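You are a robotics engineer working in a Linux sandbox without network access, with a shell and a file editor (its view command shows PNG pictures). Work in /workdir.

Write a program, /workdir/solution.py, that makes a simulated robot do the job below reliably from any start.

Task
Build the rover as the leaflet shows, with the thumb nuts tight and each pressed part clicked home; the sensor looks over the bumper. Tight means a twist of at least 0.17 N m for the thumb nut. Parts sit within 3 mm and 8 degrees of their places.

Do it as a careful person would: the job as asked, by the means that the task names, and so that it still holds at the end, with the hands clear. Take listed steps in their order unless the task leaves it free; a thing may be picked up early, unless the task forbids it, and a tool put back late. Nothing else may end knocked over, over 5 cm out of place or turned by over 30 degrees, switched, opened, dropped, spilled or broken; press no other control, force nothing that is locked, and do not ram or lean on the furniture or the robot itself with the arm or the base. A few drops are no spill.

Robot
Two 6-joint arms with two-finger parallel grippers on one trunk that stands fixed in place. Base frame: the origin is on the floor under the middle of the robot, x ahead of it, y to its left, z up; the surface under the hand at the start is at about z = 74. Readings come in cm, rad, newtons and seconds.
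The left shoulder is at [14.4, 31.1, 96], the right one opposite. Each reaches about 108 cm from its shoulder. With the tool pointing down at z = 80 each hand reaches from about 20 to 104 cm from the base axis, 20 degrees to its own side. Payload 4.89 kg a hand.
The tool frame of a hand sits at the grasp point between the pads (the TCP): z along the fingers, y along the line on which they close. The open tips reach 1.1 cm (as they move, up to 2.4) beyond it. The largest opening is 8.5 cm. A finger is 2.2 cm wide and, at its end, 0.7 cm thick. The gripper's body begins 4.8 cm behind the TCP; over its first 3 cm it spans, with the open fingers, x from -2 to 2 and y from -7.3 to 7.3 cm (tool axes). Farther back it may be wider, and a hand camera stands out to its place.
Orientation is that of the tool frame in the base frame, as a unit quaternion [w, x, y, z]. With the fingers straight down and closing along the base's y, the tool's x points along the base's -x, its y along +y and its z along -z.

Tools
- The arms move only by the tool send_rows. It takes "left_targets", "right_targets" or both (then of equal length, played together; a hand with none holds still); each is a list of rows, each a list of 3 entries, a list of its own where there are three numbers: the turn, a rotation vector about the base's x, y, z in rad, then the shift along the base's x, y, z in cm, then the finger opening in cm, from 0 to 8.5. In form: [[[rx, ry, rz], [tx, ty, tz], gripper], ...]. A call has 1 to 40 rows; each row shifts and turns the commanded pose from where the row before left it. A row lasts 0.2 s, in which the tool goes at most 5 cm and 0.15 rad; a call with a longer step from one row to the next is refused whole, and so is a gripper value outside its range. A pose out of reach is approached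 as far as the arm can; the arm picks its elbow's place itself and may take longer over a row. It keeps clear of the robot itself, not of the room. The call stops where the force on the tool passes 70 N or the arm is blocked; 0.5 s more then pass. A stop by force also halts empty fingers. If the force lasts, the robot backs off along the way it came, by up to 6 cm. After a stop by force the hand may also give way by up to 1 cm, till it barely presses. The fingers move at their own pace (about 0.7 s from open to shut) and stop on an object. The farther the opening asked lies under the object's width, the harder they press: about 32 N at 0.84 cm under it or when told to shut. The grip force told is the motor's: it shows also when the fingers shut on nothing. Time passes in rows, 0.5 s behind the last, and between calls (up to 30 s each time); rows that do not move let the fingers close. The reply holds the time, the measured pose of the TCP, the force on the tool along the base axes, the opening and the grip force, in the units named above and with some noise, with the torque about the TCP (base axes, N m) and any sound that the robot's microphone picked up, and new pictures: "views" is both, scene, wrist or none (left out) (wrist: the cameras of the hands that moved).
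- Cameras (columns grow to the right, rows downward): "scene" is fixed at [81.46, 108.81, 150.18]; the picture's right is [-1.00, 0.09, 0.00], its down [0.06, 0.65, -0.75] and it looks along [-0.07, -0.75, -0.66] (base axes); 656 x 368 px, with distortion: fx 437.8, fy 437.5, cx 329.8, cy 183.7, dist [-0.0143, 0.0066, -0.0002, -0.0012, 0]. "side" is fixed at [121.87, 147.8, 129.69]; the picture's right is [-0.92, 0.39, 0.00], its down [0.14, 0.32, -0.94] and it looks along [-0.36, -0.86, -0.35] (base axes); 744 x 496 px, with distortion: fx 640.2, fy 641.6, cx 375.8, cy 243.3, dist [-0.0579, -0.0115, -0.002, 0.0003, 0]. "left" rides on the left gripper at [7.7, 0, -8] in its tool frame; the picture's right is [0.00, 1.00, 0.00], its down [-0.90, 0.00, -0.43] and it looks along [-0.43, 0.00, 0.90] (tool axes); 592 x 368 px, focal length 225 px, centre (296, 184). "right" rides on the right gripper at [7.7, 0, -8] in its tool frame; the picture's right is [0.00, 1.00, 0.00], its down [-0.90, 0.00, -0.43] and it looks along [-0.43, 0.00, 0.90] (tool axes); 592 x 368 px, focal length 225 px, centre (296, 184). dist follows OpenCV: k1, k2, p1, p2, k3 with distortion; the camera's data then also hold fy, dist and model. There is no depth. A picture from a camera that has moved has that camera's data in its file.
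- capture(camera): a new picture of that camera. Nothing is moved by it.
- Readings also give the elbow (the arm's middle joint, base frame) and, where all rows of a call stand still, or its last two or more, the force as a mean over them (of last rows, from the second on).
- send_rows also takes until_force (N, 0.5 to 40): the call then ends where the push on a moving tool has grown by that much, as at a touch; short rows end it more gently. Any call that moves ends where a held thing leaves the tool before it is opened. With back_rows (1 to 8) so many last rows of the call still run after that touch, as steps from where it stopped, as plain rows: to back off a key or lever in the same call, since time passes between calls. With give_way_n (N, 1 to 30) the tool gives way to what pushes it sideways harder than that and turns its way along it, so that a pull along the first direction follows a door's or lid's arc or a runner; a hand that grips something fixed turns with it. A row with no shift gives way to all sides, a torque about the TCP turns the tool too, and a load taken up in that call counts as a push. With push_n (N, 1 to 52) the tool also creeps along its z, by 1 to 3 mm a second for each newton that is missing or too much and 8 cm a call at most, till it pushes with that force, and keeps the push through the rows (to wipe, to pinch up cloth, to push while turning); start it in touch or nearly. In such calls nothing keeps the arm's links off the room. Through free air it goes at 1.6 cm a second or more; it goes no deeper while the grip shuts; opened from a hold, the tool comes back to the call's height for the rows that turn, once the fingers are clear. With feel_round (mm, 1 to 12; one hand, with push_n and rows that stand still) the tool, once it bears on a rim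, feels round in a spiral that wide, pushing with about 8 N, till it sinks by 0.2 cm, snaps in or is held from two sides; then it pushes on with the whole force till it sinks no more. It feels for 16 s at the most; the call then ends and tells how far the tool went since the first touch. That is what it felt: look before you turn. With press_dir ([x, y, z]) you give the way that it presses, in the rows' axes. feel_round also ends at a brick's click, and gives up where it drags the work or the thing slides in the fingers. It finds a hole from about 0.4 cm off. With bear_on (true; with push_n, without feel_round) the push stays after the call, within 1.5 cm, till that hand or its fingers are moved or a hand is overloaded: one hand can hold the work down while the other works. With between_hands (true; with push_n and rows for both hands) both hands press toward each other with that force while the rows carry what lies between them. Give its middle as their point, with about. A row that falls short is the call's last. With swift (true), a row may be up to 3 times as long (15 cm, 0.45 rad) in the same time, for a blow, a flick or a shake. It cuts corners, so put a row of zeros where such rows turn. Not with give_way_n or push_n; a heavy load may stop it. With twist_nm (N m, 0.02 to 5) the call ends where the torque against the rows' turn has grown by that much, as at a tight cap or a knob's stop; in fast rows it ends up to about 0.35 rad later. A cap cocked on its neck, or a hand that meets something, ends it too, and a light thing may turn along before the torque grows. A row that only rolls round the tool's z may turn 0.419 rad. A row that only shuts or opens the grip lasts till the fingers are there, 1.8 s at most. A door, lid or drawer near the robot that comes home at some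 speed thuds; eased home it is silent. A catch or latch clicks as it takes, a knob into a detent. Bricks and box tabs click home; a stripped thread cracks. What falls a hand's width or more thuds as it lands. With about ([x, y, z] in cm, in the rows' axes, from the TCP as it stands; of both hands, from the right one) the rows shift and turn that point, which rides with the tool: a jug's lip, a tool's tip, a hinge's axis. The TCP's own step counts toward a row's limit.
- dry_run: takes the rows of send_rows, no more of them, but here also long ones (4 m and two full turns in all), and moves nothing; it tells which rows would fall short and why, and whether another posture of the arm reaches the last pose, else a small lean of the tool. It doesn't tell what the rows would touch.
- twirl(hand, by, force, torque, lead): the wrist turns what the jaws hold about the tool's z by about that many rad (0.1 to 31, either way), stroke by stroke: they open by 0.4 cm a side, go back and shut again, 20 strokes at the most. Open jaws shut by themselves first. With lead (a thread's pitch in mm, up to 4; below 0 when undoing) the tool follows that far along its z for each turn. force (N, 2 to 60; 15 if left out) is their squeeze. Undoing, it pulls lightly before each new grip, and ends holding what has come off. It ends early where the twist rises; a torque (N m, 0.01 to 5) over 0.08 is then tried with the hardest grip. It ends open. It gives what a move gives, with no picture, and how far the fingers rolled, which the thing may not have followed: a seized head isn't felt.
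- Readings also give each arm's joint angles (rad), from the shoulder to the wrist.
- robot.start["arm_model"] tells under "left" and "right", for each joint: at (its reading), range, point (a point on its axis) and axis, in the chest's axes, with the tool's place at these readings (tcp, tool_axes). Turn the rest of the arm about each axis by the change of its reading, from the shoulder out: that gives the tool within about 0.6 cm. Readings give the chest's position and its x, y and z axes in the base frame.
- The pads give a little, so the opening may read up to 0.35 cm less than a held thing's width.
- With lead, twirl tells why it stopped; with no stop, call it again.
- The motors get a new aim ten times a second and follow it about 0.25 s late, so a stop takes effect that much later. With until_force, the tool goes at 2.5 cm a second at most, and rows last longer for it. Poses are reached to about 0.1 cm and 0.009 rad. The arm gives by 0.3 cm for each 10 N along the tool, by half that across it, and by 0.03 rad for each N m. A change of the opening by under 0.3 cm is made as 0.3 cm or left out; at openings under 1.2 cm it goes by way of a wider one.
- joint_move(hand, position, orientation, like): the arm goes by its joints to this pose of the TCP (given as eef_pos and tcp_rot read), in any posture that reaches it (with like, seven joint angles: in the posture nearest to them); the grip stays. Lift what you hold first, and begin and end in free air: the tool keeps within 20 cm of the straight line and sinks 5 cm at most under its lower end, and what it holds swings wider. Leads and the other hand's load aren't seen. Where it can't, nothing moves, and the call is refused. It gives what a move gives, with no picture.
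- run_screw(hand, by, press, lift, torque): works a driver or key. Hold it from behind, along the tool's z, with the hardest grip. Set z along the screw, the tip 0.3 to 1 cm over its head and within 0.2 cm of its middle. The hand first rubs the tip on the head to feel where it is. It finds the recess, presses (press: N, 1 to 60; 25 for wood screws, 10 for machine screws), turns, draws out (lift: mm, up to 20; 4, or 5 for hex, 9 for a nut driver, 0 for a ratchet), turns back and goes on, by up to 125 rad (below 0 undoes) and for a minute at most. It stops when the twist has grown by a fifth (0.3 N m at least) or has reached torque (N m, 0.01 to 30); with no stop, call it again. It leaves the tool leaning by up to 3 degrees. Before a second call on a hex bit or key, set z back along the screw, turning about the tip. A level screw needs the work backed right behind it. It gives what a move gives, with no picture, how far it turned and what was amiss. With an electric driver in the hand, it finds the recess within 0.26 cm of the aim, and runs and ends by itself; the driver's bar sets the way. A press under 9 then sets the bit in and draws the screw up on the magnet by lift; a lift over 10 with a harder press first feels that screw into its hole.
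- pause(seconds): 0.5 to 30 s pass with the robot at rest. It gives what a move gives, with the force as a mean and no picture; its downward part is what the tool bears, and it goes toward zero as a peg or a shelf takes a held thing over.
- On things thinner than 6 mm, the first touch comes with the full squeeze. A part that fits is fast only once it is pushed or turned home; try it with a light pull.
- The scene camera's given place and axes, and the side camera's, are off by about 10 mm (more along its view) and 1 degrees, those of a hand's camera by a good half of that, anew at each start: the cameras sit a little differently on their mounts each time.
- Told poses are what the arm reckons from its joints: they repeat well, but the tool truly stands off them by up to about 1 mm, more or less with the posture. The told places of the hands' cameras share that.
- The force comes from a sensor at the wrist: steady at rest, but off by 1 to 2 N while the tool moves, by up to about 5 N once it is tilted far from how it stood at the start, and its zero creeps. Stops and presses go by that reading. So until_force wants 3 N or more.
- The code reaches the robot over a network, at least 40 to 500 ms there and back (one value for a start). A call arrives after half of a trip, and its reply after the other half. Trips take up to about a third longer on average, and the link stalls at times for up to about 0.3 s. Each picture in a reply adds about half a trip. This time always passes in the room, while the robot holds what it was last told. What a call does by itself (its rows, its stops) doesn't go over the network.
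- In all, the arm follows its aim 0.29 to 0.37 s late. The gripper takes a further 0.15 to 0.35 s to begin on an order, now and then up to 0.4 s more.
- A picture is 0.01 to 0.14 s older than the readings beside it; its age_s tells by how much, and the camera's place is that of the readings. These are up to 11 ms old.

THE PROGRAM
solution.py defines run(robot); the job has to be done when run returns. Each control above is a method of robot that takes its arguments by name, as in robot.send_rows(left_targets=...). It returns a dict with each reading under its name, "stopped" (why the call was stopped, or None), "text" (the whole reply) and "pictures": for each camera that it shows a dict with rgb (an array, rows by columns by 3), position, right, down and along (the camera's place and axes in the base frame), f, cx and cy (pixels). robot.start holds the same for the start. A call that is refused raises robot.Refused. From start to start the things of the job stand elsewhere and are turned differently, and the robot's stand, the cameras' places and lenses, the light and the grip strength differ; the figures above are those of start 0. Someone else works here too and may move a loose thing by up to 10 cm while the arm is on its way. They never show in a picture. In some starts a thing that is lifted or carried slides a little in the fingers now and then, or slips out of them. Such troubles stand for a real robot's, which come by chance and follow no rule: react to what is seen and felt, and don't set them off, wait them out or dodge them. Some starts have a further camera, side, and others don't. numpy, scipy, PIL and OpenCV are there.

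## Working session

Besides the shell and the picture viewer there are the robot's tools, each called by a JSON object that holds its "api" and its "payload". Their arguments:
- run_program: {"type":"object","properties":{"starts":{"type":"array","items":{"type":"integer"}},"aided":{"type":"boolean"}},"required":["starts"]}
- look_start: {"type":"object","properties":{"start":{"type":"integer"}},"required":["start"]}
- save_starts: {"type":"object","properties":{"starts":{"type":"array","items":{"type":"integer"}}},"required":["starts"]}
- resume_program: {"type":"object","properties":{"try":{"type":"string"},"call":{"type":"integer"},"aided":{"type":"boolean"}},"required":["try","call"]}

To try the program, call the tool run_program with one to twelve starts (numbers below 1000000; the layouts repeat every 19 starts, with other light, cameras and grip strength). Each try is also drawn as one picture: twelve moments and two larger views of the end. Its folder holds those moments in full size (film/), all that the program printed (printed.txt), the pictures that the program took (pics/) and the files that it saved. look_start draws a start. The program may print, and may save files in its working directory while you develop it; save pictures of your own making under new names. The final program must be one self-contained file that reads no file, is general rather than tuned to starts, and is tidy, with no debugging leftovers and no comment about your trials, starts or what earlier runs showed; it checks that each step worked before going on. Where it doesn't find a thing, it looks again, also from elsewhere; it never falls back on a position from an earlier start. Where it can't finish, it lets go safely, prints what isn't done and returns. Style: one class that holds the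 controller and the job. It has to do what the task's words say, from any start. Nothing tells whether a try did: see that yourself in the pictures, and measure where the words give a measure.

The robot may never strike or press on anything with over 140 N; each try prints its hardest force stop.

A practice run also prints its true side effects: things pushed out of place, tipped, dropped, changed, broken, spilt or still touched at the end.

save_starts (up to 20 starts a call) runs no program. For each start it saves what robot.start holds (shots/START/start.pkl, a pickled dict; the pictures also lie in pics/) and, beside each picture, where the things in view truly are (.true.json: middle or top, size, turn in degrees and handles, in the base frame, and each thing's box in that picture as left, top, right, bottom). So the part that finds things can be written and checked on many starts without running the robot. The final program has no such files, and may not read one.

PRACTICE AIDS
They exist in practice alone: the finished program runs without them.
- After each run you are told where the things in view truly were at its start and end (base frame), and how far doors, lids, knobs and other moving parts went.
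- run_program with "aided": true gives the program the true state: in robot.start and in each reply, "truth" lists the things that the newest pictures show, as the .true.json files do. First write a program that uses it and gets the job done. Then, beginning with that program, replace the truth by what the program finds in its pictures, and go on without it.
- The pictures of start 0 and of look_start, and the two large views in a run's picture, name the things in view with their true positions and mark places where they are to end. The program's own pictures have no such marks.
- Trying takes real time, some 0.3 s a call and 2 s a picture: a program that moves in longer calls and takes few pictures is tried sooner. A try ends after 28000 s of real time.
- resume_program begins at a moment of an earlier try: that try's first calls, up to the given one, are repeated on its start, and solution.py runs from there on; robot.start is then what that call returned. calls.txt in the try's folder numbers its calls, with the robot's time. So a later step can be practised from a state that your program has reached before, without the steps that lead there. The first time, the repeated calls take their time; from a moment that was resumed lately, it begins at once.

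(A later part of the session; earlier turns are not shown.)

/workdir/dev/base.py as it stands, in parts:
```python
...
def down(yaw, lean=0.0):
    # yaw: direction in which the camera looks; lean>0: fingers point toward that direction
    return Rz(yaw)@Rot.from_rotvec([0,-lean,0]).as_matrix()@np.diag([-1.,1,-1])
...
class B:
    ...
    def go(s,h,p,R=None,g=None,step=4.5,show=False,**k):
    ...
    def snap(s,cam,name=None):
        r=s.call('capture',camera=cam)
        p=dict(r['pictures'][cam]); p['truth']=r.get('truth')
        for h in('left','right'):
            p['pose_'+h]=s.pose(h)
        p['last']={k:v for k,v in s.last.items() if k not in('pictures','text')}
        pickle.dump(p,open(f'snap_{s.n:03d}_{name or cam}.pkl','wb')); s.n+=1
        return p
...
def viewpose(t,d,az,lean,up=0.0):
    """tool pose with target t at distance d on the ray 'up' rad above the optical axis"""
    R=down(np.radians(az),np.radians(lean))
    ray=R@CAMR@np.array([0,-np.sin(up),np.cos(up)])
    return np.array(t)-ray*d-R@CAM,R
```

View /workdir/v/a.png

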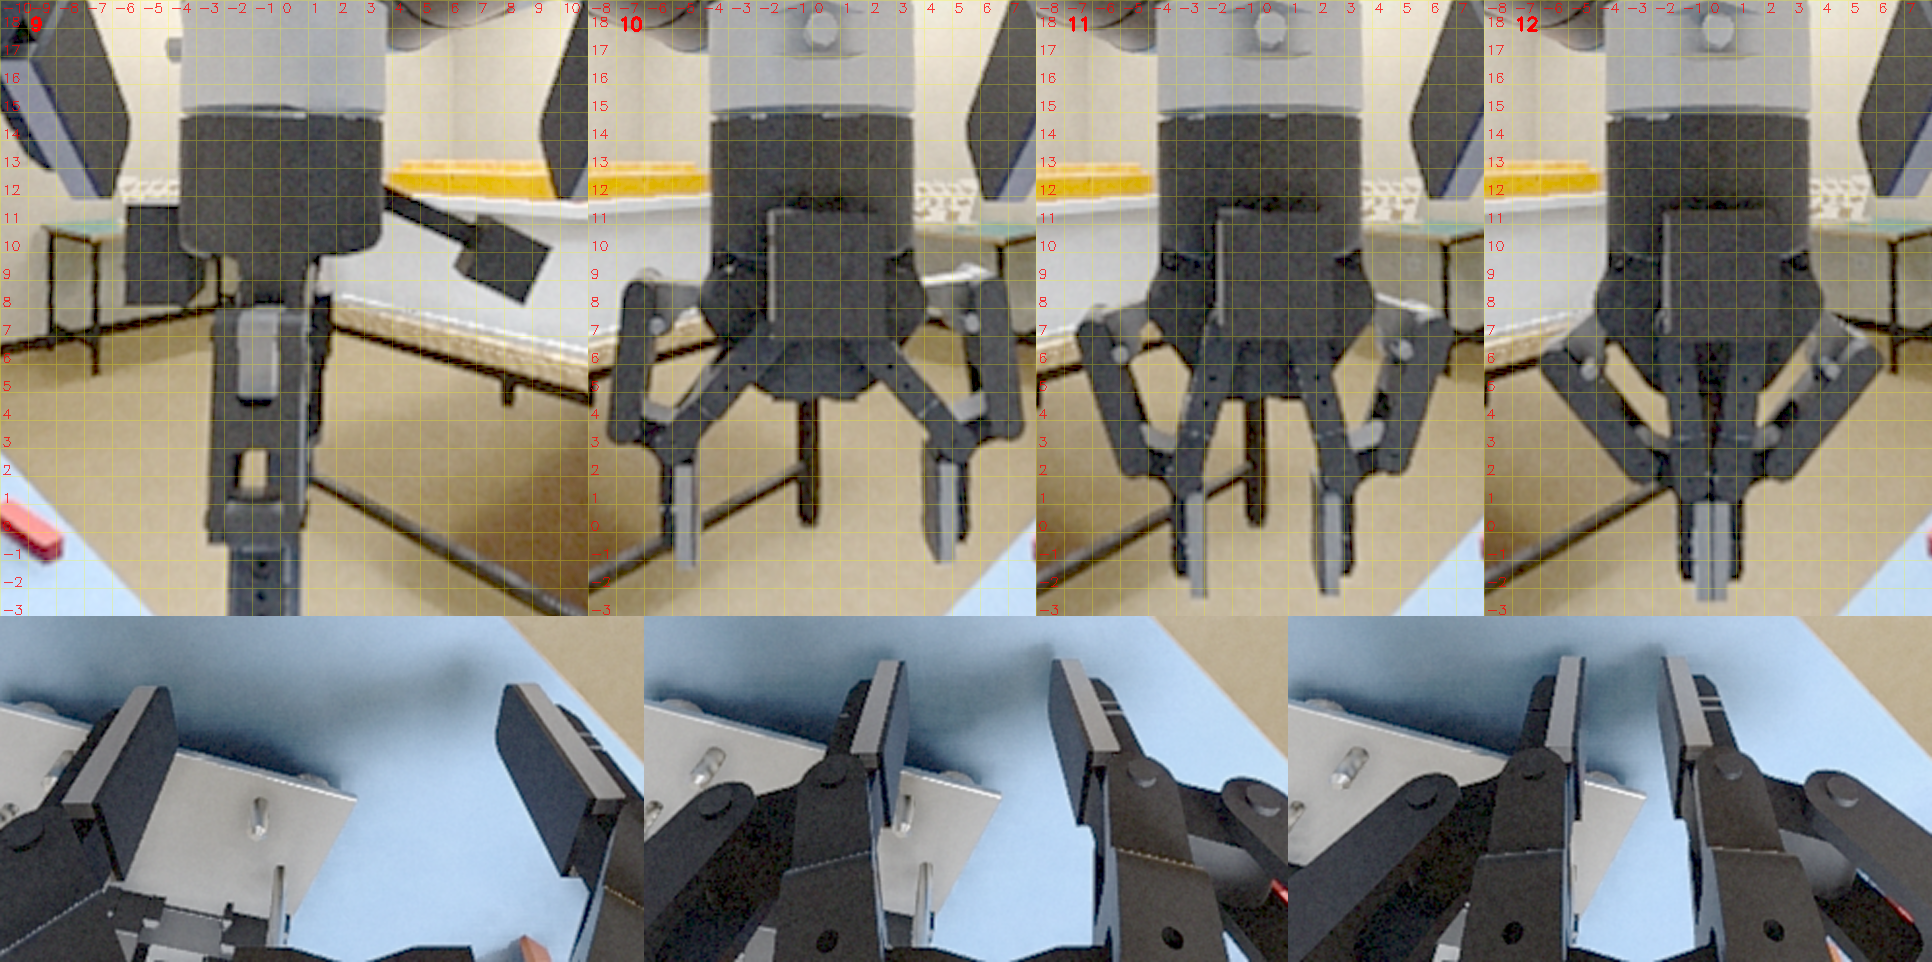

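```bash
cd /workdir
cat > dev/e4.py <<'E'
def run(robot):
    b=B(robot); r=np.radians
    ch=[t for t in robot.start['truth'] if 'chassis' in t['name']][0]['centre']; ch[2]=75.5
    b.go('right',[42,-40,108])
    for p,a in(((55,15,105),-45),((80,42,105),-30)):
        b.go('left',p,down(r(a))); b.snap('left','high')
    for az,lean,d in((-100,10,20),(-20,-8,21),(10,30,20),(100,10,20)):
        p,R=viewpose(ch,d,az,lean,0.15); p[2]=max(p[2],86); b.go('left',p,R); b.snap('left','cal')
    for p,a,l in(((84,42,93),20,0),((96,52,92),5,20),((80,40,93),-45,0),((66,22,93),-45,0),((52,8,93),-45,0)):
        b.go('left',p,down(r(a),r(l))); b.snap('left','low')
E
cat dev/base.py dev/e4.py > solution.py
```

```text
(no output)
```

{"api": "run_program", "payload": {"starts": [1,2,3,4,5,6,7,8,9,10,11,12], "aided": true}}

```text
start 1: the program ran to its end; ended at 32 s after 23 calls; force stops 0; side effects: none; picture: runs/005_start1/film.png
truly, at the start (base frame, cm): rover chassis middle [83.5, 30.6, 77.4], turned -142.0 degrees; gear motor middle [99.6, 31.8, 75.2], turned 65.0 degrees; gear motor middle [94.9, 40.3, 75.2], turned 62.0 degrees; rover battery middle [104.1, 60.0, 75.1], turned -164.0 degrees; spacer middle [66.9, 27.5, 75.8], turned -97.0 degrees; spacer middle [60.0, 24.6, 75.8], turned -165.0 degrees; spacer middle [58.0, 30.4, 75.8], turned -137.0 degrees; rover deck middle [71.6, 14.5, 76.3], turned -142.0 degrees; motor clip middle [92.9, 48.4, 75.5], turned -131.0 degrees; rover wheel middle [111.6, 51.8, 77.6], turned -49.0 degrees; motor clip middle [84.5, 48.3, 75.5], turned -109.0 degrees; rover wheel middle [107.2, 48.3, 77.6], turned -49.0 degrees; bumper middle [92.8, 59.8, 75.1], turned -116.0 degrees; thumb nut middle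 [57.4, 17.1, 74.6], turned -144.0 degrees; thumb nut middle [49.3, 14.4, 74.6], turned -144.0 degrees; thumb nut middle [43.2, 2.4, 74.6], turned -153.0 degrees
truly, at the end (base frame, cm): rover chassis middle [83.5, 30.6, 77.4], turned -142.0 degrees; gear motor middle [99.6, 31.8, 75.2], turned 65.0 degrees; gear motor middle [94.9, 40.3, 75.2], turned 62.0 degrees; rover battery middle [104.1, 60.0, 75.1], turned -164.0 degrees; spacer middle [66.9, 27.5, 75.8], turned -97.0 degrees; spacer middle [60.0, 24.6, 75.8], turned -165.0 degrees; spacer middle [58.0, 30.4, 75.8], turned -137.0 degrees; rover deck middle [71.6, 14.5, 76.3], turned -142.0 degrees; motor clip middle [92.9, 48.4, 75.5], turned -131.0 degrees; rover wheel middle [111.6, 51.8, 77.6], turned -49.0 degrees; motor clip middle [84.5, 48.3, 75.5], turned -109.0 degrees; rover wheel middle [107.2, 48.3, 77.6], turned -49.0 degrees; bumper middle [92.8, 59.8, 75.1], turned -116.0 degrees; thumb nut middle [57.4, 17.1, 74.6], turned -144.0 degrees; thumb nut middle [49.3, 14.4, 74.6], turned -144.0 degrees; thumb nut middle [43.2, 2.4, 74.6], turned -153.0 degrees
go right [ 42. -40. 108.] err [-0.04  0.07 -0.09] [ 0.004 -0.002  0.   ] t 3.0
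go left [ 55.  15. 105.] err [-0.03  0.01  0.02] [ 0.     0.006 -0.   ] t 5.6
go left [ 80.  42. 105.] err [-0.04  0.01  0.02] [ 0.001 -0.004 -0.   ] t 8.5
go left [83.51 30.68 86.79] err [-0.04 -0.05 -0.08] [-0.001  0.002 -0.002] t 11.3
go left [86.56 29.49 87.25] err [0.05 0.07 0.05] [0.006 0.001 0.002] t 14.6
go left [79.62 29.92 86.08] err [-0.05 -0.01 -0.  ] [ 0.002 -0.004 -0.002] t 16.8
go left [83.51 30.52 86.79] err [ 0.02  0.03 -0.03] [0.003 0.    0.002] t 20.2
go left [84. 42. 93.] err [-0.03 -0.04  0.11] [-0.006  0.001 -0.001] t 23.5
go left [96. 52. 92.] err [0.02 0.03 0.01] [0.    0.007 0.002] t 25.3
go left [80. 40. 93.] err [-0.02 -0.03  0.  ] [-0.004 -0.005 -0.   ] t 27.7
go left [66. 22. 93.] err [ 0.03  0.03 -0.06] [ 0.  0. -0.] t 29.9
go left [52.  8. 93.] err [-0.08  0.01 -0.05] [ 0.002 -0.001 -0.   ] t 31.9

start 2: the program ran to its end; ended at 38 s after 23 calls; force stops 0; side effects: none; picture: runs/005_start2/film.png
truly, at the start (base frame, cm): rover chassis middle [85.0, 31.7, 77.4], turned -155.0 degrees; gear motor middle [95.2, 41.5, 75.2], turned 41.0 degrees; gear motor middle [107.5, 32.4, 75.2], turned 35.0 degrees; rover battery middle [99.5, 59.4, 75.1], turned -142.0 degrees; spacer middle [69.3, 37.7, 75.8], turned -135.0 degrees; spacer middle [66.9, 27.3, 75.8], turned -134.0 degrees; spacer middle [62.8, 31.8, 75.8], turned -118.0 degrees; rover deck middle [74.5, 14.5, 76.3], turned -105.0 degrees; motor clip middle [95.3, 51.2, 75.5], turned -111.0 degrees; rover wheel middle [111.1, 55.1, 77.6], turned -28.0 degrees; motor clip middle [77.0, 44.4, 75.5], turned -132.0 degrees; rover wheel middle [108.2, 50.3, 77.6], turned -28.0 degrees; bumper middle [81.0, 52.2, 75.1], turned -131.0 degrees; thumb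 nut middle [58.6, 19.2, 74.6], turned -146.0 degrees; thumb nut middle [46.8, 16.3, 74.6], turned -131.0 degrees; thumb nut middle [46.3, 10.6, 74.6], turned -147.0 degrees
truly, at the end (base frame, cm): rover chassis middle [85.0, 31.7, 77.4], turned -155.0 degrees; gear motor middle [95.2, 41.5, 75.2], turned 41.0 degrees; gear motor middle [107.5, 32.4, 75.2], turned 35.0 degrees; rover battery middle [99.5, 59.4, 75.1], turned -142.0 degrees; spacer middle [69.3, 37.7, 75.8], turned -135.0 degrees; spacer middle [66.9, 27.3, 75.8], turned -134.0 degrees; spacer middle [62.8, 31.8, 75.8], turned -118.0 degrees; rover deck middle [74.5, 14.5, 76.3], turned -105.0 degrees; motor clip middle [95.3, 51.2, 75.5], turned -111.0 degrees; rover wheel middle [111.1, 55.1, 77.6], turned -28.0 degrees; motor clip middle [77.0, 44.4, 75.5], turned -132.0 degrees; rover wheel middle [108.2, 50.3, 77.6], turned -28.0 degrees; bumper middle [81.0, 52.2, 75.1], turned -131.0 degrees; thumb nut middle [58.6, 19.2, 74.6], turned -146.0 degrees; thumb nut middle [46.8, 16.3, 74.6], turned -131.0 degrees; thumb nut middle [46.3, 10.6, 74.6], turned -147.0 degrees
go right [ 42. -40. 108.] err [-0.13  0.1   0.  ] [ 0.006 -0.002  0.   ] t 3.1
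go left [ 55.  15. 105.] err [0.02 0.1  0.  ] [ 0.004 -0.002 -0.   ] t 6.7
go left [ 80.  42. 105.] err [ 0.06 -0.13  0.01] [-0.003  0.003 -0.002] t 10.5
go left [85.01 31.78 86.79] err [-0.08  0.1   0.09] [-0.002 -0.     0.005] t 14.4
go left [88.06 30.59 87.25] err [-0.02  0.   -0.09] [-0.005 -0.003 -0.003] t 17.9
go left [81.12 31.02 86.08] err [ 0.04 -0.01  0.03] [-0.001  0.001  0.006] t 20.5
go left [85.01 31.62 86.79] err [-0.06 -0.08  0.  ] [ 0.003 -0.002 -0.007] t 24.1
go left [84. 42. 93.] err [-0.01  0.09  0.04] [-0.001  0.008  0.003] t 28.3
go left [96. 52. 92.] err [ 0.02 -0.09  0.05] [0.005 0.003 0.001] t 30.3
go left [80. 40. 93.] err [-0.01 -0.02 -0.06] [-0.003 -0.003  0.004] t 33.0
go left [66. 22. 93.] err [-0.01  0.01 -0.01] [-0.003 -0.003 -0.002] t 35.5
go left [52.  8. 93.] err [-0.01  0.06 -0.05] [ 0.003  0.003 -0.002] t 37.7

start 3: the program ran to its end; ended at 34 s after 23 calls; force stops 0; side effects: none; picture: runs/005_start3/film.png
truly, at the start (base frame, cm): rover chassis middle [81.5, 32.4, 77.4], turned -145.0 degrees; gear motor middle [95.4, 43.5, 75.2], turned 63.0 degrees; gear motor middle [105.0, 38.9, 75.2], turned 45.0 degrees; rover battery middle [99.1, 56.3, 75.1], turned -139.0 degrees; spacer middle [64.9, 35.4, 75.8], turned -103.0 degrees; spacer middle [58.1, 27.6, 75.8], turned -113.0 degrees; spacer middle [53.0, 24.7, 75.8], turned -131.0 degrees; rover deck middle [70.2, 19.7, 76.3], turned -155.0 degrees; motor clip middle [87.7, 40.5, 75.5], turned -136.0 degrees; rover wheel middle [113.0, 53.5, 77.6], turned -62.0 degrees; motor clip middle [96.1, 35.2, 75.5], turned -154.0 degrees; rover wheel middle [107.9, 51.2, 77.6], turned -62.0 degrees; bumper middle [89.6, 58.7, 75.1], turned -148.0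 degrees; thumb nut middle [50.7, 18.8, 74.6], turned -149.0 degrees; thumb nut middle [47.2, 14.3, 74.6], turned -129.0 degrees; thumb nut middle [45.7, 8.7, 74.6], turned -127.0 degrees
truly, at the end (base frame, cm): rover chassis middle [81.5, 32.4, 77.4], turned -145.0 degrees; gear motor middle [95.4, 43.5, 75.2], turned 63.0 degrees; gear motor middle [105.0, 38.9, 75.2], turned 45.0 degrees; rover battery middle [99.1, 56.3, 75.1], turned -139.0 degrees; spacer middle [64.9, 35.4, 75.8], turned -103.0 degrees; spacer middle [58.1, 27.6, 75.8], turned -113.0 degrees; spacer middle [53.0, 24.7, 75.8], turned -131.0 degrees; rover deck middle [70.2, 19.7, 76.3], turned -155.0 degrees; motor clip middle [87.7, 40.5, 75.5], turned -136.0 degrees; rover wheel middle [113.0, 53.5, 77.6], turned -62.0 degrees; motor clip middle [96.1, 35.2, 75.5], turned -154.0 degrees; rover wheel middle [107.9, 51.2, 77.6], turned -62.0 degrees; bumper middle [89.6, 58.7, 75.1], turned -148.0 degrees; thumb nut middle [50.7, 18.8, 74.6], turned -149.0 degrees; thumb nut middle [47.2, 14.3, 74.6], turned -129.0 degrees; thumb nut middle [45.7, 8.7, 74.6], turned -127.0 degrees
go right [ 42. -40. 108.] err [-0.06 -0.01 -0.02] [ 0.006 -0.004  0.   ] t 2.9
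go left [ 55.  15. 105.] err [ 0.06  0.15 -0.04] [ 0.003 -0.003 -0.   ] t 6.7
go left [ 80.  42. 105.] err [-0.01 -0.17  0.02] [-0.008  0.002 -0.005] t 10.4
go left [81.51 32.48 86.79] err [ 0.02 -0.02 -0.12] [ 0.006 -0.007  0.007] t 13.2
go left [84.56 31.29 87.25] err [ 0.04 -0.06  0.02] [-0.008 -0.002  0.005] t 16.6
go left [77.62 31.72 86.08] err [ 0.    0.09 -0.03] [ 0.007 -0.002  0.001] t 18.8
go left [81.51 32.32 86.79] err [-0.05 -0.14 -0.04] [-0.001 -0.001 -0.007] t 22.1
go left [84. 42. 93.] err [ 0.03  0.02 -0.05] [-0.004 -0.001  0.005] t 25.1
go left [96. 52. 92.] err [-0.06  0.    0.03] [ 0.001  0.005 -0.004] t 27.1
go left [80. 40. 93.] err [-0.07 -0.04  0.05] [-0.005 -0.007  0.001] t 29.5
go left [66. 22. 93.] err [ 0.03  0.08 -0.1 ] [ 0.004 -0.002  0.004] t 31.7
go left [52.  8. 93.] err [ 0.   -0.03  0.06] [0.004 0.    0.004] t 33.7

start 4: the program ran to its end; ended at 37 s after 23 calls; force stops 0; side effects: none; picture: runs/005_start4/film.png
truly, at the start (base frame, cm): rover chassis middle [82.9, 27.6, 77.4], turned -162.0 degrees; gear motor middle [95.4, 44.0, 75.2], turned 68.0 degrees; gear motor middle [105.4, 35.7, 75.2], turned 16.0 degrees; rover battery middle [98.2, 57.4, 75.1], turned -143.0 degrees; spacer middle [71.1, 39.3, 75.8], turned -144.0 degrees; spacer middle [63.8, 32.0, 75.8], turned -128.0 degrees; spacer middle [66.1, 26.7, 75.8], turned -142.0 degrees; rover deck middle [69.2, 11.9, 76.3], turned -135.0 degrees; motor clip middle [95.8, 35.6, 75.5], turned -133.0 degrees; rover wheel middle [110.6, 52.3, 77.6], turned -69.0 degrees; motor clip middle [84.5, 47.0, 75.5], turned -123.0 degrees; rover wheel middle [105.3, 50.6, 77.6], turned -69.0 degrees; bumper middle [88.1, 57.4, 75.1], turned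 -151.0 degrees; thumb nut middle [58.7, 21.7, 74.6], turned -130.0 degrees; thumb nut middle [50.2, 20.6, 74.6], turned -137.0 degrees; thumb nut middle [45.2, 13.7, 74.6], turned -124.0 degrees
truly, at the end (base frame, cm): rover chassis middle [82.9, 27.6, 77.4], turned -162.0 degrees; gear motor middle [95.4, 44.0, 75.2], turned 68.0 degrees; gear motor middle [105.4, 35.7, 75.2], turned 16.0 degrees; rover battery middle [98.2, 57.4, 75.1], turned -143.0 degrees; spacer middle [71.1, 39.3, 75.8], turned -144.0 degrees; spacer middle [63.8, 32.0, 75.8], turned -128.0 degrees; spacer middle [66.1, 26.7, 75.8], turned -142.0 degrees; rover deck middle [69.2, 11.9, 76.3], turned -135.0 degrees; motor clip middle [95.8, 35.6, 75.5], turned -133.0 degrees; rover wheel middle [110.6, 52.3, 77.6], turned -69.0 degrees; motor clip middle [84.5, 47.0, 75.5], turned -123.0 degrees; rover wheel middle [105.3, 50.6, 77.6], turned -69.0 degrees; bumper middle [88.1, 57.4, 75.1], turned -151.0 degrees; thumb nut middle [58.7, 21.7, 74.6], turned -130.0 degrees; thumb nut middle [50.2, 20.6, 74.6], turned -137.0 degrees; thumb nut middle [45.2, 13.7, 74.6], turned -124.0 degrees
go right [ 42. -40. 108.] err [-0.02  0.    0.02] [ 0.006 -0.     0.002] t 3.0
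go left [ 55.  15. 105.] err [-0.01 -0.05  0.06] [0.006 0.004 0.001] t 5.8
go left [ 80.  42. 105.] err [ 0.05  0.09 -0.01] [-0.008 -0.006  0.002] t 9.1
go left [82.91 27.68 86.79] err [ 0.03 -0.   -0.02] [ 0.001 -0.001 -0.002] t 12.5
go left [85.96 26.49 87.25] err [-0.06 -0.04 -0.06] [ 0.006 -0.    -0.   ] t 16.2
go left [79.02 26.92 86.08] err [-0.04  0.01  0.08] [-0.007 -0.003 -0.002] t 18.9
go left [82.91 27.52 86.79] err [ 0.03  0.02 -0.09] [-0.005  0.007 -0.002] t 22.8
go left [84. 42. 93.] err [ 0.07 -0.07  0.04] [-0.002 -0.002 -0.003] t 26.4
go left [96. 52. 92.] err [-0.04  0.02 -0.03] [-0.002  0.005  0.002] t 28.7
go left [80. 40. 93.] err [ 0.03 -0.02  0.02] [-0.003 -0.003 -0.   ] t 31.6
go left [66. 22. 93.] err [-0.06  0.   -0.01] [ 0.002 -0.001 -0.   ] t 34.3
go left [52.  8. 93.] err [0.01 0.   0.02] [ 0.003 -0.003 -0.   ] t 36.8

start 5: the program ran to its end; ended at 30 s after 23 calls; force stops 0; side effects: none; picture: runs/005_start5/film.png
truly, at the start (base frame, cm): rover chassis middle [81.8, 32.7, 77.4], turned -139.0 degrees; gear motor middle [95.1, 27.9, 75.2], turned 35.0 degrees; gear motor middle [99.1, 36.5, 75.2], turned 58.0 degrees; rover battery middle [102.2, 58.8, 75.1], turned -111.0 degrees; spacer middle [63.5, 35.4, 75.8], turned -122.0 degrees; spacer middle [56.9, 27.8, 75.8], turned -103.0 degrees; spacer middle [60.3, 30.5, 75.8], turned -151.0 degrees; rover deck middle [70.6, 16.8, 76.3], turned -124.0 degrees; motor clip middle [92.7, 39.3, 75.5], turned -142.0 degrees; rover wheel middle [112.6, 56.3, 77.6], turned -38.0 degrees; motor clip middle [86.6, 43.3, 75.5], turned -99.0 degrees; rover wheel middle [108.8, 52.1, 77.6], turned -38.0 degrees; bumper middle [86.4, 53.0, 75.1], turned -121.0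 degrees; thumb nut middle [52.9, 18.5, 74.6], turned -131.0 degrees; thumb nut middle [49.1, 14.7, 74.6], turned -140.0 degrees; thumb nut middle [41.9, 14.1, 74.6], turned -133.0 degrees
truly, at the end (base frame, cm): rover chassis middle [81.8, 32.7, 77.4], turned -139.0 degrees; gear motor middle [95.1, 27.9, 75.2], turned 35.0 degrees; gear motor middle [99.1, 36.5, 75.2], turned 58.0 degrees; rover battery middle [102.2, 58.8, 75.1], turned -111.0 degrees; spacer middle [63.5, 35.4, 75.8], turned -122.0 degrees; spacer middle [56.9, 27.8, 75.8], turned -103.0 degrees; spacer middle [60.3, 30.5, 75.8], turned -151.0 degrees; rover deck middle [70.6, 16.8, 76.3], turned -124.0 degrees; motor clip middle [92.7, 39.3, 75.5], turned -142.0 degrees; rover wheel middle [112.6, 56.3, 77.6], turned -38.0 degrees; motor clip middle [86.6, 43.3, 75.5], turned -99.0 degrees; rover wheel middle [108.8, 52.1, 77.6], turned -38.0 degrees; bumper middle [86.4, 53.0, 75.1], turned -121.0 degrees; thumb nut middle [52.9, 18.5, 74.6], turned -131.0 degrees; thumb nut middle [49.1, 14.7, 74.6], turned -140.0 degrees; thumb nut middle [41.9, 14.1, 74.6], turned -133.0 degrees
go right [ 42. -40. 108.] err [-0.01  0.07 -0.07] [ 0.004 -0.004 -0.   ] t 2.8
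go left [ 55.  15. 105.] err [-0.09 -0.01  0.04] [-0.     0.004  0.001] t 5.4
go left [ 80.  42. 105.] err [0.04 0.01 0.05] [-0.002  0.001 -0.003] t 8.1
go left [81.81 32.78 86.79] err [ 0.1  -0.09 -0.01] [-0.002 -0.006  0.003] t 10.7
go left [84.86 31.59 87.25] err [-0.01  0.04 -0.05] [-0.004  0.001  0.005] t 13.7
go left [77.92 32.02 86.08] err [-0.03  0.    0.04] [ 0.003 -0.002  0.002] t 15.7
go left [81.81 32.62 86.79] err [ 0.02 -0.05  0.01] [-0.003  0.    -0.004] t 18.9
go left [84. 42. 93.] err [ 0.06  0.07 -0.02] [-0.004 -0.003  0.001] t 21.9
go left [96. 52. 92.] err [-0.03 -0.1   0.  ] [0.007 0.003 0.001] t 23.6
go left [80. 40. 93.] err [ 0.05  0.06 -0.04] [ 0.002 -0.001 -0.   ] t 25.8
go left [66. 22. 93.] err [-0.05  0.01  0.01] [-0.003 -0.001  0.001] t 27.8
go left [52.  8. 93.] err [ 0.02 -0.01 -0.03] [-0.003 -0.003  0.001] t 29.6

start 6: the program ran to its end; ended at 38 s after 23 calls; force stops 0; side effects: none; picture: runs/005_start6/film.png
truly, at the start (base frame, cm): rover chassis middle [83.0, 30.6, 77.4], turned -158.0 degrees; gear motor middle [92.3, 42.7, 75.2], turned 48.0 degrees; gear motor middle [102.0, 34.4, 75.2], turned 71.0 degrees; rover battery middle [102.9, 62.3, 75.1], turned -144.0 degrees; spacer middle [65.1, 22.5, 75.8], turned -126.0 degrees; spacer middle [57.1, 28.7, 75.8], turned -121.0 degrees; spacer middle [67.8, 25.4, 75.8], turned -165.0 degrees; rover deck middle [75.8, 7.2, 76.3], turned -158.0 degrees; motor clip middle [97.5, 46.2, 75.5], turned -135.0 degrees; rover wheel middle [110.6, 52.9, 77.6], turned -64.0 degrees; motor clip middle [86.3, 49.3, 75.5], turned -161.0 degrees; rover wheel middle [105.4, 50.8, 77.6], turned -64.0 degrees; bumper middle [89.4, 59.7, 75.1], turned -130.0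 degrees; thumb nut middle [52.6, 18.8, 74.6], turned -129.0 degrees; thumb nut middle [60.1, 20.6, 74.6], turned -131.0 degrees; thumb nut middle [41.7, 9.3, 74.6], turned -105.0 degrees
truly, at the end (base frame, cm): rover chassis middle [83.0, 30.6, 77.4], turned -158.0 degrees; gear motor middle [92.3, 42.7, 75.2], turned 48.0 degrees; gear motor middle [102.0, 34.4, 75.2], turned 71.0 degrees; rover battery middle [102.9, 62.3, 75.1], turned -144.0 degrees; spacer middle [65.1, 22.5, 75.8], turned -126.0 degrees; spacer middle [57.1, 28.7, 75.8], turned -121.0 degrees; spacer middle [67.8, 25.4, 75.8], turned -165.0 degrees; rover deck middle [75.8, 7.2, 76.3], turned -158.0 degrees; motor clip middle [97.5, 46.2, 75.5], turned -135.0 degrees; rover wheel middle [110.6, 52.9, 77.6], turned -64.0 degrees; motor clip middle [86.3, 49.3, 75.5], turned -161.0 degrees; rover wheel middle [105.4, 50.8, 77.6], turned -64.0 degrees; bumper middle [89.4, 59.7, 75.1], turned -130.0 degrees; thumb nut middle [52.6, 18.8, 74.6], turned -129.0 degrees; thumb nut middle [60.1, 20.6, 74.6], turned -131.0 degrees; thumb nut middle [41.7, 9.3, 74.6], turned -105.0 degrees
go right [ 42. -40. 108.] err [-0.08  0.03 -0.03] [ 0.004 -0.002  0.   ] t 3.2
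go left [ 55.  15. 105.] err [-0.03  0.02 -0.06] [ 0.007 -0.003 -0.   ] t 6.0
go left [ 80.  42. 105.] err [-0.05  0.04  0.07] [-0.01   0.001 -0.003] t 9.4
go left [83.01 30.68 86.79] err [ 0.08 -0.03  0.01] [ 0.001 -0.003  0.006] t 12.7
go left [86.06 29.49 87.25] err [-0.07 -0.02 -0.04] [ 0.003 -0.002 -0.004] t 16.3
go left [79.12 29.92 86.08] err [0.02 0.03 0.03] [-0.006  0.003  0.   ] t 19.2
go left [83.01 30.52 86.79] err [-0.02 -0.04  0.03] [ 0.007 -0.    -0.004] t 23.1
go left [84. 42. 93.] err [-0.02  0.06  0.  ] [0.006 0.003 0.003] t 26.9
go left [96. 52. 92.] err [-0.06 -0.05  0.04] [-0.007  0.005 -0.001] t 29.1
go left [80. 40. 93.] err [ 0.03  0.   -0.02] [-0.002 -0.006 -0.   ] t 32.1
go left [66. 22. 93.] err [-0.01  0.02 -0.04] [ 0.001  0.002 -0.   ] t 34.8
go left [52.  8. 93.] err [0.01 0.05 0.02] [ 0.001  0.002 -0.   ] t 37.3

start 7: the program ran to its end; ended at 32 s after 23 calls; force stops 0; side effects: none; picture: runs/005_start7/film.png
truly, at the start (base frame, cm): rover chassis middle [80.8, 26.9, 77.4], turned -123.0 degrees; gear motor middle [96.7, 44.7, 75.2], turned 24.0 degrees; gear motor middle [100.0, 34.1, 75.2], turned 16.0 degrees; rover battery middle [96.1, 57.1, 75.1], turned -128.0 degrees; spacer middle [69.9, 39.0, 75.8], turned -129.0 degrees; spacer middle [63.2, 35.0, 75.8], turned -148.0 degrees; spacer middle [58.5, 28.4, 75.8], turned -133.0 degrees; rover deck middle [67.9, 14.7, 76.3], turned -143.0 degrees; motor clip middle [83.2, 46.9, 75.5], turned -128.0 degrees; rover wheel middle [110.7, 56.5, 77.6], turned -28.0 degrees; motor clip middle [75.0, 44.8, 75.5], turned -147.0 degrees; rover wheel middle [107.8, 51.7, 77.6], turned -28.0 degrees; bumper middle [88.9, 58.0, 75.1], turned -141.0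 degrees; thumb nut middle [51.4, 20.2, 74.6], turned -107.0 degrees; thumb nut middle [47.6, 13.8, 74.6], turned -130.0 degrees; thumb nut middle [47.6, -0.7, 74.6], turned -101.0 degrees
truly, at the end (base frame, cm): rover chassis middle [80.8, 26.9, 77.4], turned -123.0 degrees; gear motor middle [96.7, 44.7, 75.2], turned 24.0 degrees; gear motor middle [100.0, 34.1, 75.2], turned 16.0 degrees; rover battery middle [96.1, 57.1, 75.1], turned -128.0 degrees; spacer middle [69.9, 39.0, 75.8], turned -129.0 degrees; spacer middle [63.2, 35.0, 75.8], turned -148.0 degrees; spacer middle [58.5, 28.4, 75.8], turned -133.0 degrees; rover deck middle [67.9, 14.7, 76.3], turned -143.0 degrees; motor clip middle [83.2, 46.9, 75.5], turned -128.0 degrees; rover wheel middle [110.7, 56.5, 77.6], turned -28.0 degrees; motor clip middle [75.0, 44.8, 75.5], turned -147.0 degrees; rover wheel middle [107.8, 51.7, 77.6], turned -28.0 degrees; bumper middle [88.9, 58.0, 75.1], turned -141.0 degrees; thumb nut middle [51.4, 20.2, 74.6], turned -107.0 degrees; thumb nut middle [47.6, 13.8, 74.6], turned -130.0 degrees; thumb nut middle [47.6, -0.7, 74.6], turned -101.0 degrees
go right [ 42. -40. 108.] err [-0.09  0.   -0.01] [ 0.004 -0.006 -0.   ] t 2.8
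go left [ 55.  15. 105.] err [-0.08  0.04  0.02] [ 0.007  0.001 -0.   ] t 5.7
go left [ 80.  42. 105.] err [0.11 0.06 0.03] [-0.009  0.005 -0.002] t 8.6
go left [80.81 26.98 86.79] err [ 0.04 -0.08 -0.02] [-0.001 -0.008  0.003] t 11.4
go left [83.86 25.79 87.25] err [-0.08  0.04 -0.01] [-0.    -0.001  0.   ] t 14.6
go left [76.92 26.22 86.08] err [-0.04 -0.03  0.03] [-0.005 -0.003 -0.002] t 16.7
go left [80.81 26.82 86.79] err [ 0.09 -0.04  0.03] [ 0.003  0.001 -0.002] t 20.1
go left [84. 42. 93.] err [-0.03 -0.02 -0.03] [-0.002 -0.    -0.001] t 23.3
go left [96. 52. 92.] err [ 0.01 -0.04  0.06] [0.001 0.005 0.   ] t 25.1
go left [80. 40. 93.] err [-0.04  0.03 -0.09] [ 0.001 -0.007  0.006] t 27.6
go left [66. 22. 93.] err [-0.01 -0.01 -0.03] [-0.001  0.003 -0.002] t 29.9
go left [52.  8. 93.] err [-0.04 -0.03  0.02] [ 0.004 -0.002 -0.   ] t 31.8

start 8: the program ran to its end; ended at 33 s after 23 calls; force stops 0; side effects: none; picture: runs/005_start8/film.png
truly, at the start (base frame, cm): rover chassis middle [85.5, 32.0, 77.4], turned -161.0 degrees; gear motor middle [96.9, 43.3, 75.2], turned 48.0 degrees; gear motor middle [104.1, 38.1, 75.2], turned 32.0 degrees; rover battery middle [103.7, 61.9, 75.1], turned -168.0 degrees; spacer middle [70.6, 37.1, 75.8], turned -140.0 degrees; spacer middle [65.4, 37.3, 75.8], turned -152.0 degrees; spacer middle [55.2, 25.2, 75.8], turned -132.0 degrees; rover deck middle [67.6, 19.6, 76.3], turned -151.0 degrees; motor clip middle [82.3, 51.4, 75.5], turned -159.0 degrees; rover wheel middle [110.4, 52.2, 77.6], turned -39.0 degrees; motor clip middle [90.9, 51.2, 75.5], turned -133.0 degrees; rover wheel middle [106.7, 48.0, 77.6], turned -39.0 degrees; bumper middle [94.6, 63.6, 75.1], turned -118.0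 degrees; thumb nut middle [48.9, 21.0, 74.6], turned -130.0 degrees; thumb nut middle [47.9, 15.1, 74.6], turned -134.0 degrees; thumb nut middle [43.3, 7.4, 74.6], turned -146.0 degrees
truly, at the end (base frame, cm): rover chassis middle [85.5, 32.0, 77.4], turned -161.0 degrees; gear motor middle [96.9, 43.3, 75.2], turned 48.0 degrees; gear motor middle [104.1, 38.1, 75.2], turned 32.0 degrees; rover battery middle [103.7, 61.9, 75.1], turned -168.0 degrees; spacer middle [70.6, 37.1, 75.8], turned -140.0 degrees; spacer middle [65.4, 37.3, 75.8], turned -152.0 degrees; spacer middle [55.2, 25.2, 75.8], turned -132.0 degrees; rover deck middle [67.6, 19.6, 76.3], turned -151.0 degrees; motor clip middle [82.3, 51.4, 75.5], turned -159.0 degrees; rover wheel middle [110.4, 52.2, 77.6], turned -39.0 degrees; motor clip middle [90.9, 51.2, 75.5], turned -133.0 degrees; rover wheel middle [106.7, 48.0, 77.6], turned -39.0 degrees; bumper middle [94.6, 63.6, 75.1], turned -118.0 degrees; thumb nut middle [48.9, 21.0, 74.6], turned -130.0 degrees; thumb nut middle [47.9, 15.1, 74.6], turned -134.0 degrees; thumb nut middle [43.3, 7.4, 74.6], turned -146.0 degrees
go right [ 42. -40. 108.] err [-0.02  0.05  0.01] [0.006 0.    0.   ] t 3.0
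go left [ 55.  15. 105.] err [-0.01  0.   -0.08] [0.002 0.006 0.001] t 6.0
go left [ 80.  42. 105.] err [0.   0.03 0.09] [-0.006 -0.007 -0.003] t 8.8
go left [85.51 32.08 86.79] err [-0.01 -0.02 -0.02] [-0.     0.     0.001] t 11.7
go left [88.56 30.89 87.25] err [ 0.02 -0.02 -0.01] [0.004 0.002 0.002] t 14.9
go left [81.62 31.32 86.08] err [-0.03 -0.05  0.1 ] [ 0.003 -0.    -0.002] t 17.2
go left [85.51 31.92 86.79] err [ 0.06 -0.09 -0.07] [-0.003  0.003  0.003] t 20.7
go left [84. 42. 93.] err [ 0.   -0.09 -0.04] [-0.007 -0.005 -0.001] t 24.0
go left [96. 52. 92.] err [-0.03  0.06  0.  ] [ 0.001  0.003 -0.004] t 25.8
go left [80. 40. 93.] err [0.02 0.04 0.  ] [ 0.006 -0.007 -0.   ] t 28.3
go left [66. 22. 93.] err [ 0.03 -0.06 -0.03] [-0.002  0.001  0.004] t 30.5
go left [52.  8. 93.] err [-0.06  0.02  0.05] [-0.002  0.001  0.004] t 32.6

start 9: the program ran to its end; ended at 32 s after 23 calls; force stops 0; side effects: none; picture: runs/005_start9/film.png
truly, at the start (base frame, cm): rover chassis middle [83.1, 27.1, 77.4], turned -153.0 degrees; gear motor middle [97.7, 32.4, 75.2], turned 19.0 degrees; gear motor middle [102.4, 42.5, 75.2], turned 59.0 degrees; rover battery middle [100.8, 59.2, 75.1], turned -160.0 degrees; spacer middle [64.8, 32.0, 75.8], turned -155.0 degrees; spacer middle [62.7, 24.0, 75.8], turned -118.0 degrees; spacer middle [54.9, 24.7, 75.8], turned -125.0 degrees; rover deck middle [69.0, 14.1, 76.3], turned -126.0 degrees; motor clip middle [94.9, 48.0, 75.5], turned -122.0 degrees; rover wheel middle [112.4, 55.2, 77.6], turned -32.0 degrees; motor clip middle [87.4, 49.9, 75.5], turned -138.0 degrees; rover wheel middle [109.1, 50.6, 77.6], turned -32.0 degrees; bumper middle [84.0, 55.3, 75.1], turned -126.0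 degrees; thumb nut middle [51.3, 18.5, 74.6], turned -157.0 degrees; thumb nut middle [57.4, 18.9, 74.6], turned -145.0 degrees; thumb nut middle [43.4, 7.9, 74.6], turned -154.0 degrees
truly, at the end (base frame, cm): rover chassis middle [83.1, 27.1, 77.4], turned -153.0 degrees; gear motor middle [97.7, 32.4, 75.2], turned 19.0 degrees; gear motor middle [102.4, 42.5, 75.2], turned 59.0 degrees; rover battery middle [100.8, 59.2, 75.1], turned -160.0 degrees; spacer middle [64.8, 32.0, 75.8], turned -155.0 degrees; spacer middle [62.7, 24.0, 75.8], turned -118.0 degrees; spacer middle [54.9, 24.7, 75.8], turned -125.0 degrees; rover deck middle [69.0, 14.1, 76.3], turned -126.0 degrees; motor clip middle [94.9, 48.0, 75.5], turned -122.0 degrees; rover wheel middle [112.4, 55.2, 77.6], turned -32.0 degrees; motor clip middle [87.4, 49.9, 75.5], turned -138.0 degrees; rover wheel middle [109.1, 50.6, 77.6], turned -32.0 degrees; bumper middle [84.0, 55.3, 75.1], turned -126.0 degrees; thumb nut middle [51.3, 18.5, 74.6], turned -157.0 degrees; thumb nut middle [57.4, 18.9, 74.6], turned -145.0 degrees; thumb nut middle [43.4, 7.9, 74.6], turned -154.0 degrees
go right [ 42. -40. 108.] err [-0.01  0.04  0.02] [ 0.002 -0.002  0.   ] t 3.0
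go left [ 55.  15. 105.] err [-0.05 -0.09  0.01] [0.004 0.005 0.001] t 5.6
go left [ 80.  42. 105.] err [ 0.04  0.02 -0.01] [-0.004  0.001 -0.005] t 8.4
go left [83.11 27.18 86.79] err [-0.05  0.05  0.  ] [-0.003 -0.002  0.005] t 11.2
go left [86.16 25.99 87.25] err [0.02 0.02 0.02] [ 0.003 -0.006 -0.004] t 14.4
go left [79.22 26.42 86.08] err [-0.03 -0.01 -0.02] [-0.008 -0.001  0.002] t 16.6
go left [83.11 27.02 86.79] err [ 0.05  0.01 -0.04] [-0.001  0.002 -0.001] t 20.1
go left [84. 42. 93.] err [ 0.01 -0.01  0.05] [-0.002  0.002 -0.003] t 23.3
go left [96. 52. 92.] err [ 0.01 -0.06  0.  ] [-0.004  0.001  0.002] t 25.1
go left [80. 40. 93.] err [0.02 0.01 0.01] [ 0.001 -0.007 -0.   ] t 27.5
go left [66. 22. 93.] err [-0.03  0.01 -0.05] [ 0.001  0.002 -0.007] t 29.6
go left [52.  8. 93.] err [-0.01  0.03  0.03] [-0.002  0.001  0.001] t 31.6

start 10: the program ran to its end; ended at 35 s after 23 calls; force stops 0; side effects: none; picture: runs/005_start10/film.png
truly, at the start (base frame, cm): rover chassis middle [80.9, 32.3, 77.4], turned -148.0 degrees; gear motor middle [91.9, 40.2, 75.2], turned 64.0 degrees; gear motor middle [103.9, 37.1, 75.2], turned 81.0 degrees; rover battery middle [102.5, 59.7, 75.1], turned -117.0 degrees; spacer middle [63.9, 36.6, 75.8], turned -148.0 degrees; spacer middle [60.6, 33.4, 75.8], turned -129.0 degrees; spacer middle [59.2, 25.8, 75.8], turned -127.0 degrees; rover deck middle [69.1, 18.7, 76.3], turned -132.0 degrees; motor clip middle [92.2, 51.3, 75.5], turned -122.0 degrees; rover wheel middle [112.7, 51.4, 77.6], turned -65.0 degrees; motor clip middle [85.7, 50.4, 75.5], turned -147.0 degrees; rover wheel middle [107.5, 49.3, 77.6], turned -65.0 degrees; bumper middle [93.9, 61.1, 75.1], turned -133.0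 degrees; thumb nut middle [53.0, 19.4, 74.6], turned -129.0 degrees; thumb nut middle [48.4, 12.3, 74.6], turned -132.0 degrees; thumb nut middle [46.8, 17.9, 74.6], turned -153.0 degrees
truly, at the end (base frame, cm): rover chassis middle [80.9, 32.3, 77.4], turned -148.0 degrees; gear motor middle [91.9, 40.2, 75.2], turned 64.0 degrees; gear motor middle [103.9, 37.1, 75.2], turned 81.0 degrees; rover battery middle [102.5, 59.7, 75.1], turned -117.0 degrees; spacer middle [63.9, 36.6, 75.8], turned -148.0 degrees; spacer middle [60.6, 33.4, 75.8], turned -129.0 degrees; spacer middle [59.2, 25.8, 75.8], turned -127.0 degrees; rover deck middle [69.1, 18.7, 76.3], turned -132.0 degrees; motor clip middle [92.2, 51.3, 75.5], turned -122.0 degrees; rover wheel middle [112.7, 51.4, 77.6], turned -65.0 degrees; motor clip middle [85.7, 50.4, 75.5], turned -147.0 degrees; rover wheel middle [107.5, 49.3, 77.6], turned -65.0 degrees; bumper middle [93.9, 61.1, 75.1], turned -133.0 degrees; thumb nut middle [53.0, 19.4, 74.6], turned -129.0 degrees; thumb nut middle [48.4, 12.3, 74.6], turned -132.0 degrees; thumb nut middle [46.8, 17.9, 74.6], turned -153.0 degrees
go right [ 42. -40. 108.] err [-0.09 -0.03  0.03] [ 0.006 -0.002  0.   ] t 2.9
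go left [ 55.  15. 105.] err [-0.04  0.06 -0.06] [ 0.005 -0.004  0.004] t 6.5
go left [ 80.  42. 105.] err [-0.02  0.02  0.04] [-0.006  0.002 -0.005] t 9.5
go left [80.91 32.38 86.79] err [-0.05  0.01 -0.03] [ 0.004  0.001 -0.001] t 12.4
go left [83.96 31.19 87.25] err [ 0.07 -0.02 -0.08] [-0.     0.001 -0.002] t 15.7
go left [77.02 31.62 86.08] err [ 0.   -0.12  0.04] [-0.001 -0.001  0.006] t 19.2
go left [80.91 32.22 86.79] err [-0.04 -0.03  0.07] [0.006 0.001 0.   ] t 22.7
go left [84. 42. 93.] err [-0.09  0.02  0.01] [-0.006  0.001 -0.005] t 26.0
go left [96. 52. 92.] err [-0.05 -0.04 -0.03] [0.003 0.009 0.009] t 27.9
go left [80. 40. 93.] err [0.04 0.02 0.07] [-0.007 -0.006 -0.005] t 30.4
go left [66. 22. 93.] err [-0.03  0.02 -0.02] [0.    0.    0.006] t 32.8
go left [52.  8. 93.] err [ 0.05 -0.03 -0.01] [ 0.005  0.002 -0.003] t 34.9

start 11: the program ran to its end; ended at 29 s after 23 calls; force stops 0; side effects: none; picture: runs/005_start11/film.png
truly, at the start (base frame, cm): rover chassis middle [85.5, 29.2, 77.4], turned -141.0 degrees; gear motor middle [93.6, 42.5, 75.2], turned 70.0 degrees; gear motor middle [102.6, 34.0, 75.2], turned 38.0 degrees; rover battery middle [98.6, 56.9, 75.1], turned -146.0 degrees; spacer middle [63.3, 33.9, 75.8], turned -151.0 degrees; spacer middle [57.1, 28.1, 75.8], turned -116.0 degrees; spacer middle [53.7, 26.4, 75.8], turned -141.0 degrees; rover deck middle [68.8, 20.2, 76.3], turned -112.0 degrees; motor clip middle [84.5, 50.4, 75.5], turned -146.0 degrees; rover wheel middle [112.5, 54.4, 77.6], turned -62.0 degrees; motor clip middle [81.6, 44.8, 75.5], turned -156.0 degrees; rover wheel middle [107.5, 52.0, 77.6], turned -62.0 degrees; bumper middle [91.8, 57.6, 75.1], turned -134.0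 degrees; thumb nut middle [49.8, 21.1, 74.6], turned -130.0 degrees; thumb nut middle [46.2, 17.6, 74.6], turned -133.0 degrees; thumb nut middle [43.8, 9.3, 74.6], turned -131.0 degrees
truly, at the end (base frame, cm): rover chassis middle [85.5, 29.2, 77.4], turned -141.0 degrees; gear motor middle [93.6, 42.5, 75.2], turned 70.0 degrees; gear motor middle [102.6, 34.0, 75.2], turned 38.0 degrees; rover battery middle [98.6, 56.9, 75.1], turned -146.0 degrees; spacer middle [63.3, 33.9, 75.8], turned -151.0 degrees; spacer middle [57.1, 28.1, 75.8], turned -116.0 degrees; spacer middle [53.7, 26.4, 75.8], turned -141.0 degrees; rover deck middle [68.8, 20.2, 76.3], turned -112.0 degrees; motor clip middle [84.5, 50.4, 75.5], turned -146.0 degrees; rover wheel middle [112.5, 54.4, 77.6], turned -62.0 degrees; motor clip middle [81.6, 44.8, 75.5], turned -156.0 degrees; rover wheel middle [107.5, 52.0, 77.6], turned -62.0 degrees; bumper middle [91.8, 57.6, 75.1], turned -134.0 degrees; thumb nut middle [49.8, 21.1, 74.6], turned -130.0 degrees; thumb nut middle [46.2, 17.6, 74.6], turned -133.0 degrees; thumb nut middle [43.8, 9.3, 74.6], turned -131.0 degrees
go right [ 42. -40. 108.] err [ 0.   -0.01 -0.03] [ 0.006 -0.002  0.   ] t 2.8
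go left [ 55.  15. 105.] err [ 0.01 -0.02 -0.06] [ 0.004 -0.002  0.006] t 5.5
go left [ 80.  42. 105.] err [0.05 0.   0.05] [-0.005  0.003 -0.005] t 8.1
go left [85.51 29.28 86.79] err [ 0.02 -0.06  0.02] [ 0.005 -0.    -0.   ] t 10.6
go left [88.56 28.09 87.25] err [0.05 0.11 0.01] [ 0.002 -0.01   0.   ] t 13.6
go left [81.62 28.52 86.08] err [-0.03  0.04 -0.04] [-0.002 -0.001 -0.005] t 15.5
go left [85.51 29.12 86.79] err [ 0.01 -0.01 -0.07] [-0.001 -0.002  0.006] t 18.7
go left [84. 42. 93.] err [0.01 0.02 0.03] [ 0.001  0.004 -0.001] t 21.6
go left [96. 52. 92.] err [-0.02 -0.09  0.02] [-0.001  0.003 -0.002] t 23.1
go left [80. 40. 93.] err [-0.01  0.03 -0.05] [-0.001 -0.008 -0.005] t 25.2
go left [66. 22. 93.] err [ 0.02 -0.03  0.  ] [0.003 0.001 0.008] t 27.1
go left [52.  8. 93.] err [0.02 0.   0.01] [-0.003  0.003 -0.002] t 28.8

start 12: the program ran to its end; ended at 32 s after 23 calls; force stops 0; side effects: none; picture: runs/005_start12/film.png
truly, at the start (base frame, cm): rover chassis middle [79.8, 31.9, 77.4], turned -118.0 degrees; gear motor middle [97.1, 45.1, 75.2], turned 62.0 degrees; gear motor middle [103.8, 40.3, 75.2], turned 77.0 degrees; rover battery middle [100.9, 58.5, 75.1], turned -144.0 degrees; spacer middle [69.1, 27.2, 75.8], turned -136.0 degrees; spacer middle [64.4, 29.4, 75.8], turned -125.0 degrees; spacer middle [57.5, 23.7, 75.8], turned -173.0 degrees; rover deck middle [66.7, 16.3, 76.3], turned -133.0 degrees; motor clip middle [95.6, 37.6, 75.5], turned -142.0 degrees; rover wheel middle [111.5, 53.1, 77.6], turned -71.0 degrees; motor clip middle [89.4, 42.3, 75.5], turned -115.0 degrees; rover wheel middle [106.1, 51.6, 77.6], turned -71.0 degrees; bumper middle [84.2, 52.1, 75.1], turned -108.0 degrees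; thumb nut middle [50.9, 20.6, 74.6], turned -142.0 degrees; thumb nut middle [45.3, 16.0, 74.6], turned -144.0 degrees; thumb nut middle [47.5, 11.4, 74.6], turned -136.0 degrees
truly, at the end (base frame, cm): rover chassis middle [79.8, 31.9, 77.4], turned -118.0 degrees; gear motor middle [97.1, 45.1, 75.2], turned 62.0 degrees; gear motor middle [103.8, 40.3, 75.2], turned 77.0 degrees; rover battery middle [100.9, 58.5, 75.1], turned -144.0 degrees; spacer middle [69.1, 27.2, 75.8], turned -136.0 degrees; spacer middle [64.4, 29.4, 75.8], turned -125.0 degrees; spacer middle [57.5, 23.7, 75.8], turned -173.0 degrees; rover deck middle [66.7, 16.3, 76.3], turned -133.0 degrees; motor clip middle [95.6, 37.6, 75.5], turned -142.0 degrees; rover wheel middle [111.5, 53.1, 77.6], turned -71.0 degrees; motor clip middle [89.4, 42.3, 75.5], turned -115.0 degrees; rover wheel middle [106.1, 51.6, 77.6], turned -71.0 degrees; bumper middle [84.2, 52.1, 75.1], turned -108.0 degrees; thumb nut middle [50.9, 20.6, 74.6], turned -142.0 degrees; thumb nut middle [45.3, 16.0, 74.6], turned -144.0 degrees; thumb nut middle [47.5, 11.4, 74.6], turned -136.0 degrees
go right [ 42. -40. 108.] err [-0.04 -0.02  0.  ] [ 0.006 -0.002  0.002] t 3.1
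go left [ 55.  15. 105.] err [-0.08 -0.02 -0.02] [ 0.007 -0.003  0.004] t 5.3
go left [ 80.  42. 105.] err [0.05 0.03 0.02] [-0.009  0.005 -0.003] t 8.2
go left [79.81 31.98 86.79] err [-0.   -0.04 -0.05] [-0.002 -0.004 -0.001] t 10.9
go left [82.86 30.79 87.25] err [0.08 0.01 0.08] [-0.002  0.001  0.003] t 14.2
go left [75.92 31.22 86.08] err [-0.04  0.09 -0.03] [ 0.001 -0.004  0.002] t 16.4
go left [79.81 31.82 86.79] err [ 0.05 -0.09 -0.02] [-0.003  0.    -0.001] t 19.8
go left [84. 42. 93.] err [ 0.   -0.07  0.03] [ 0.003 -0.004  0.001] t 23.1
go left [96. 52. 92.] err [-0.04  0.03 -0.03] [ 0.001  0.005 -0.002] t 25.1
go left [80. 40. 93.] err [ 0.04 -0.03  0.08] [-0.002 -0.006 -0.   ] t 27.6
go left [66. 22. 93.] err [-0.05  0.04 -0.02] [0.001 0.002 0.004] t 29.8
go left [52.  8. 93.] err [ 0.05 -0.02 -0.03] [ 0.003  0.001 -0.005] t 31.8
```

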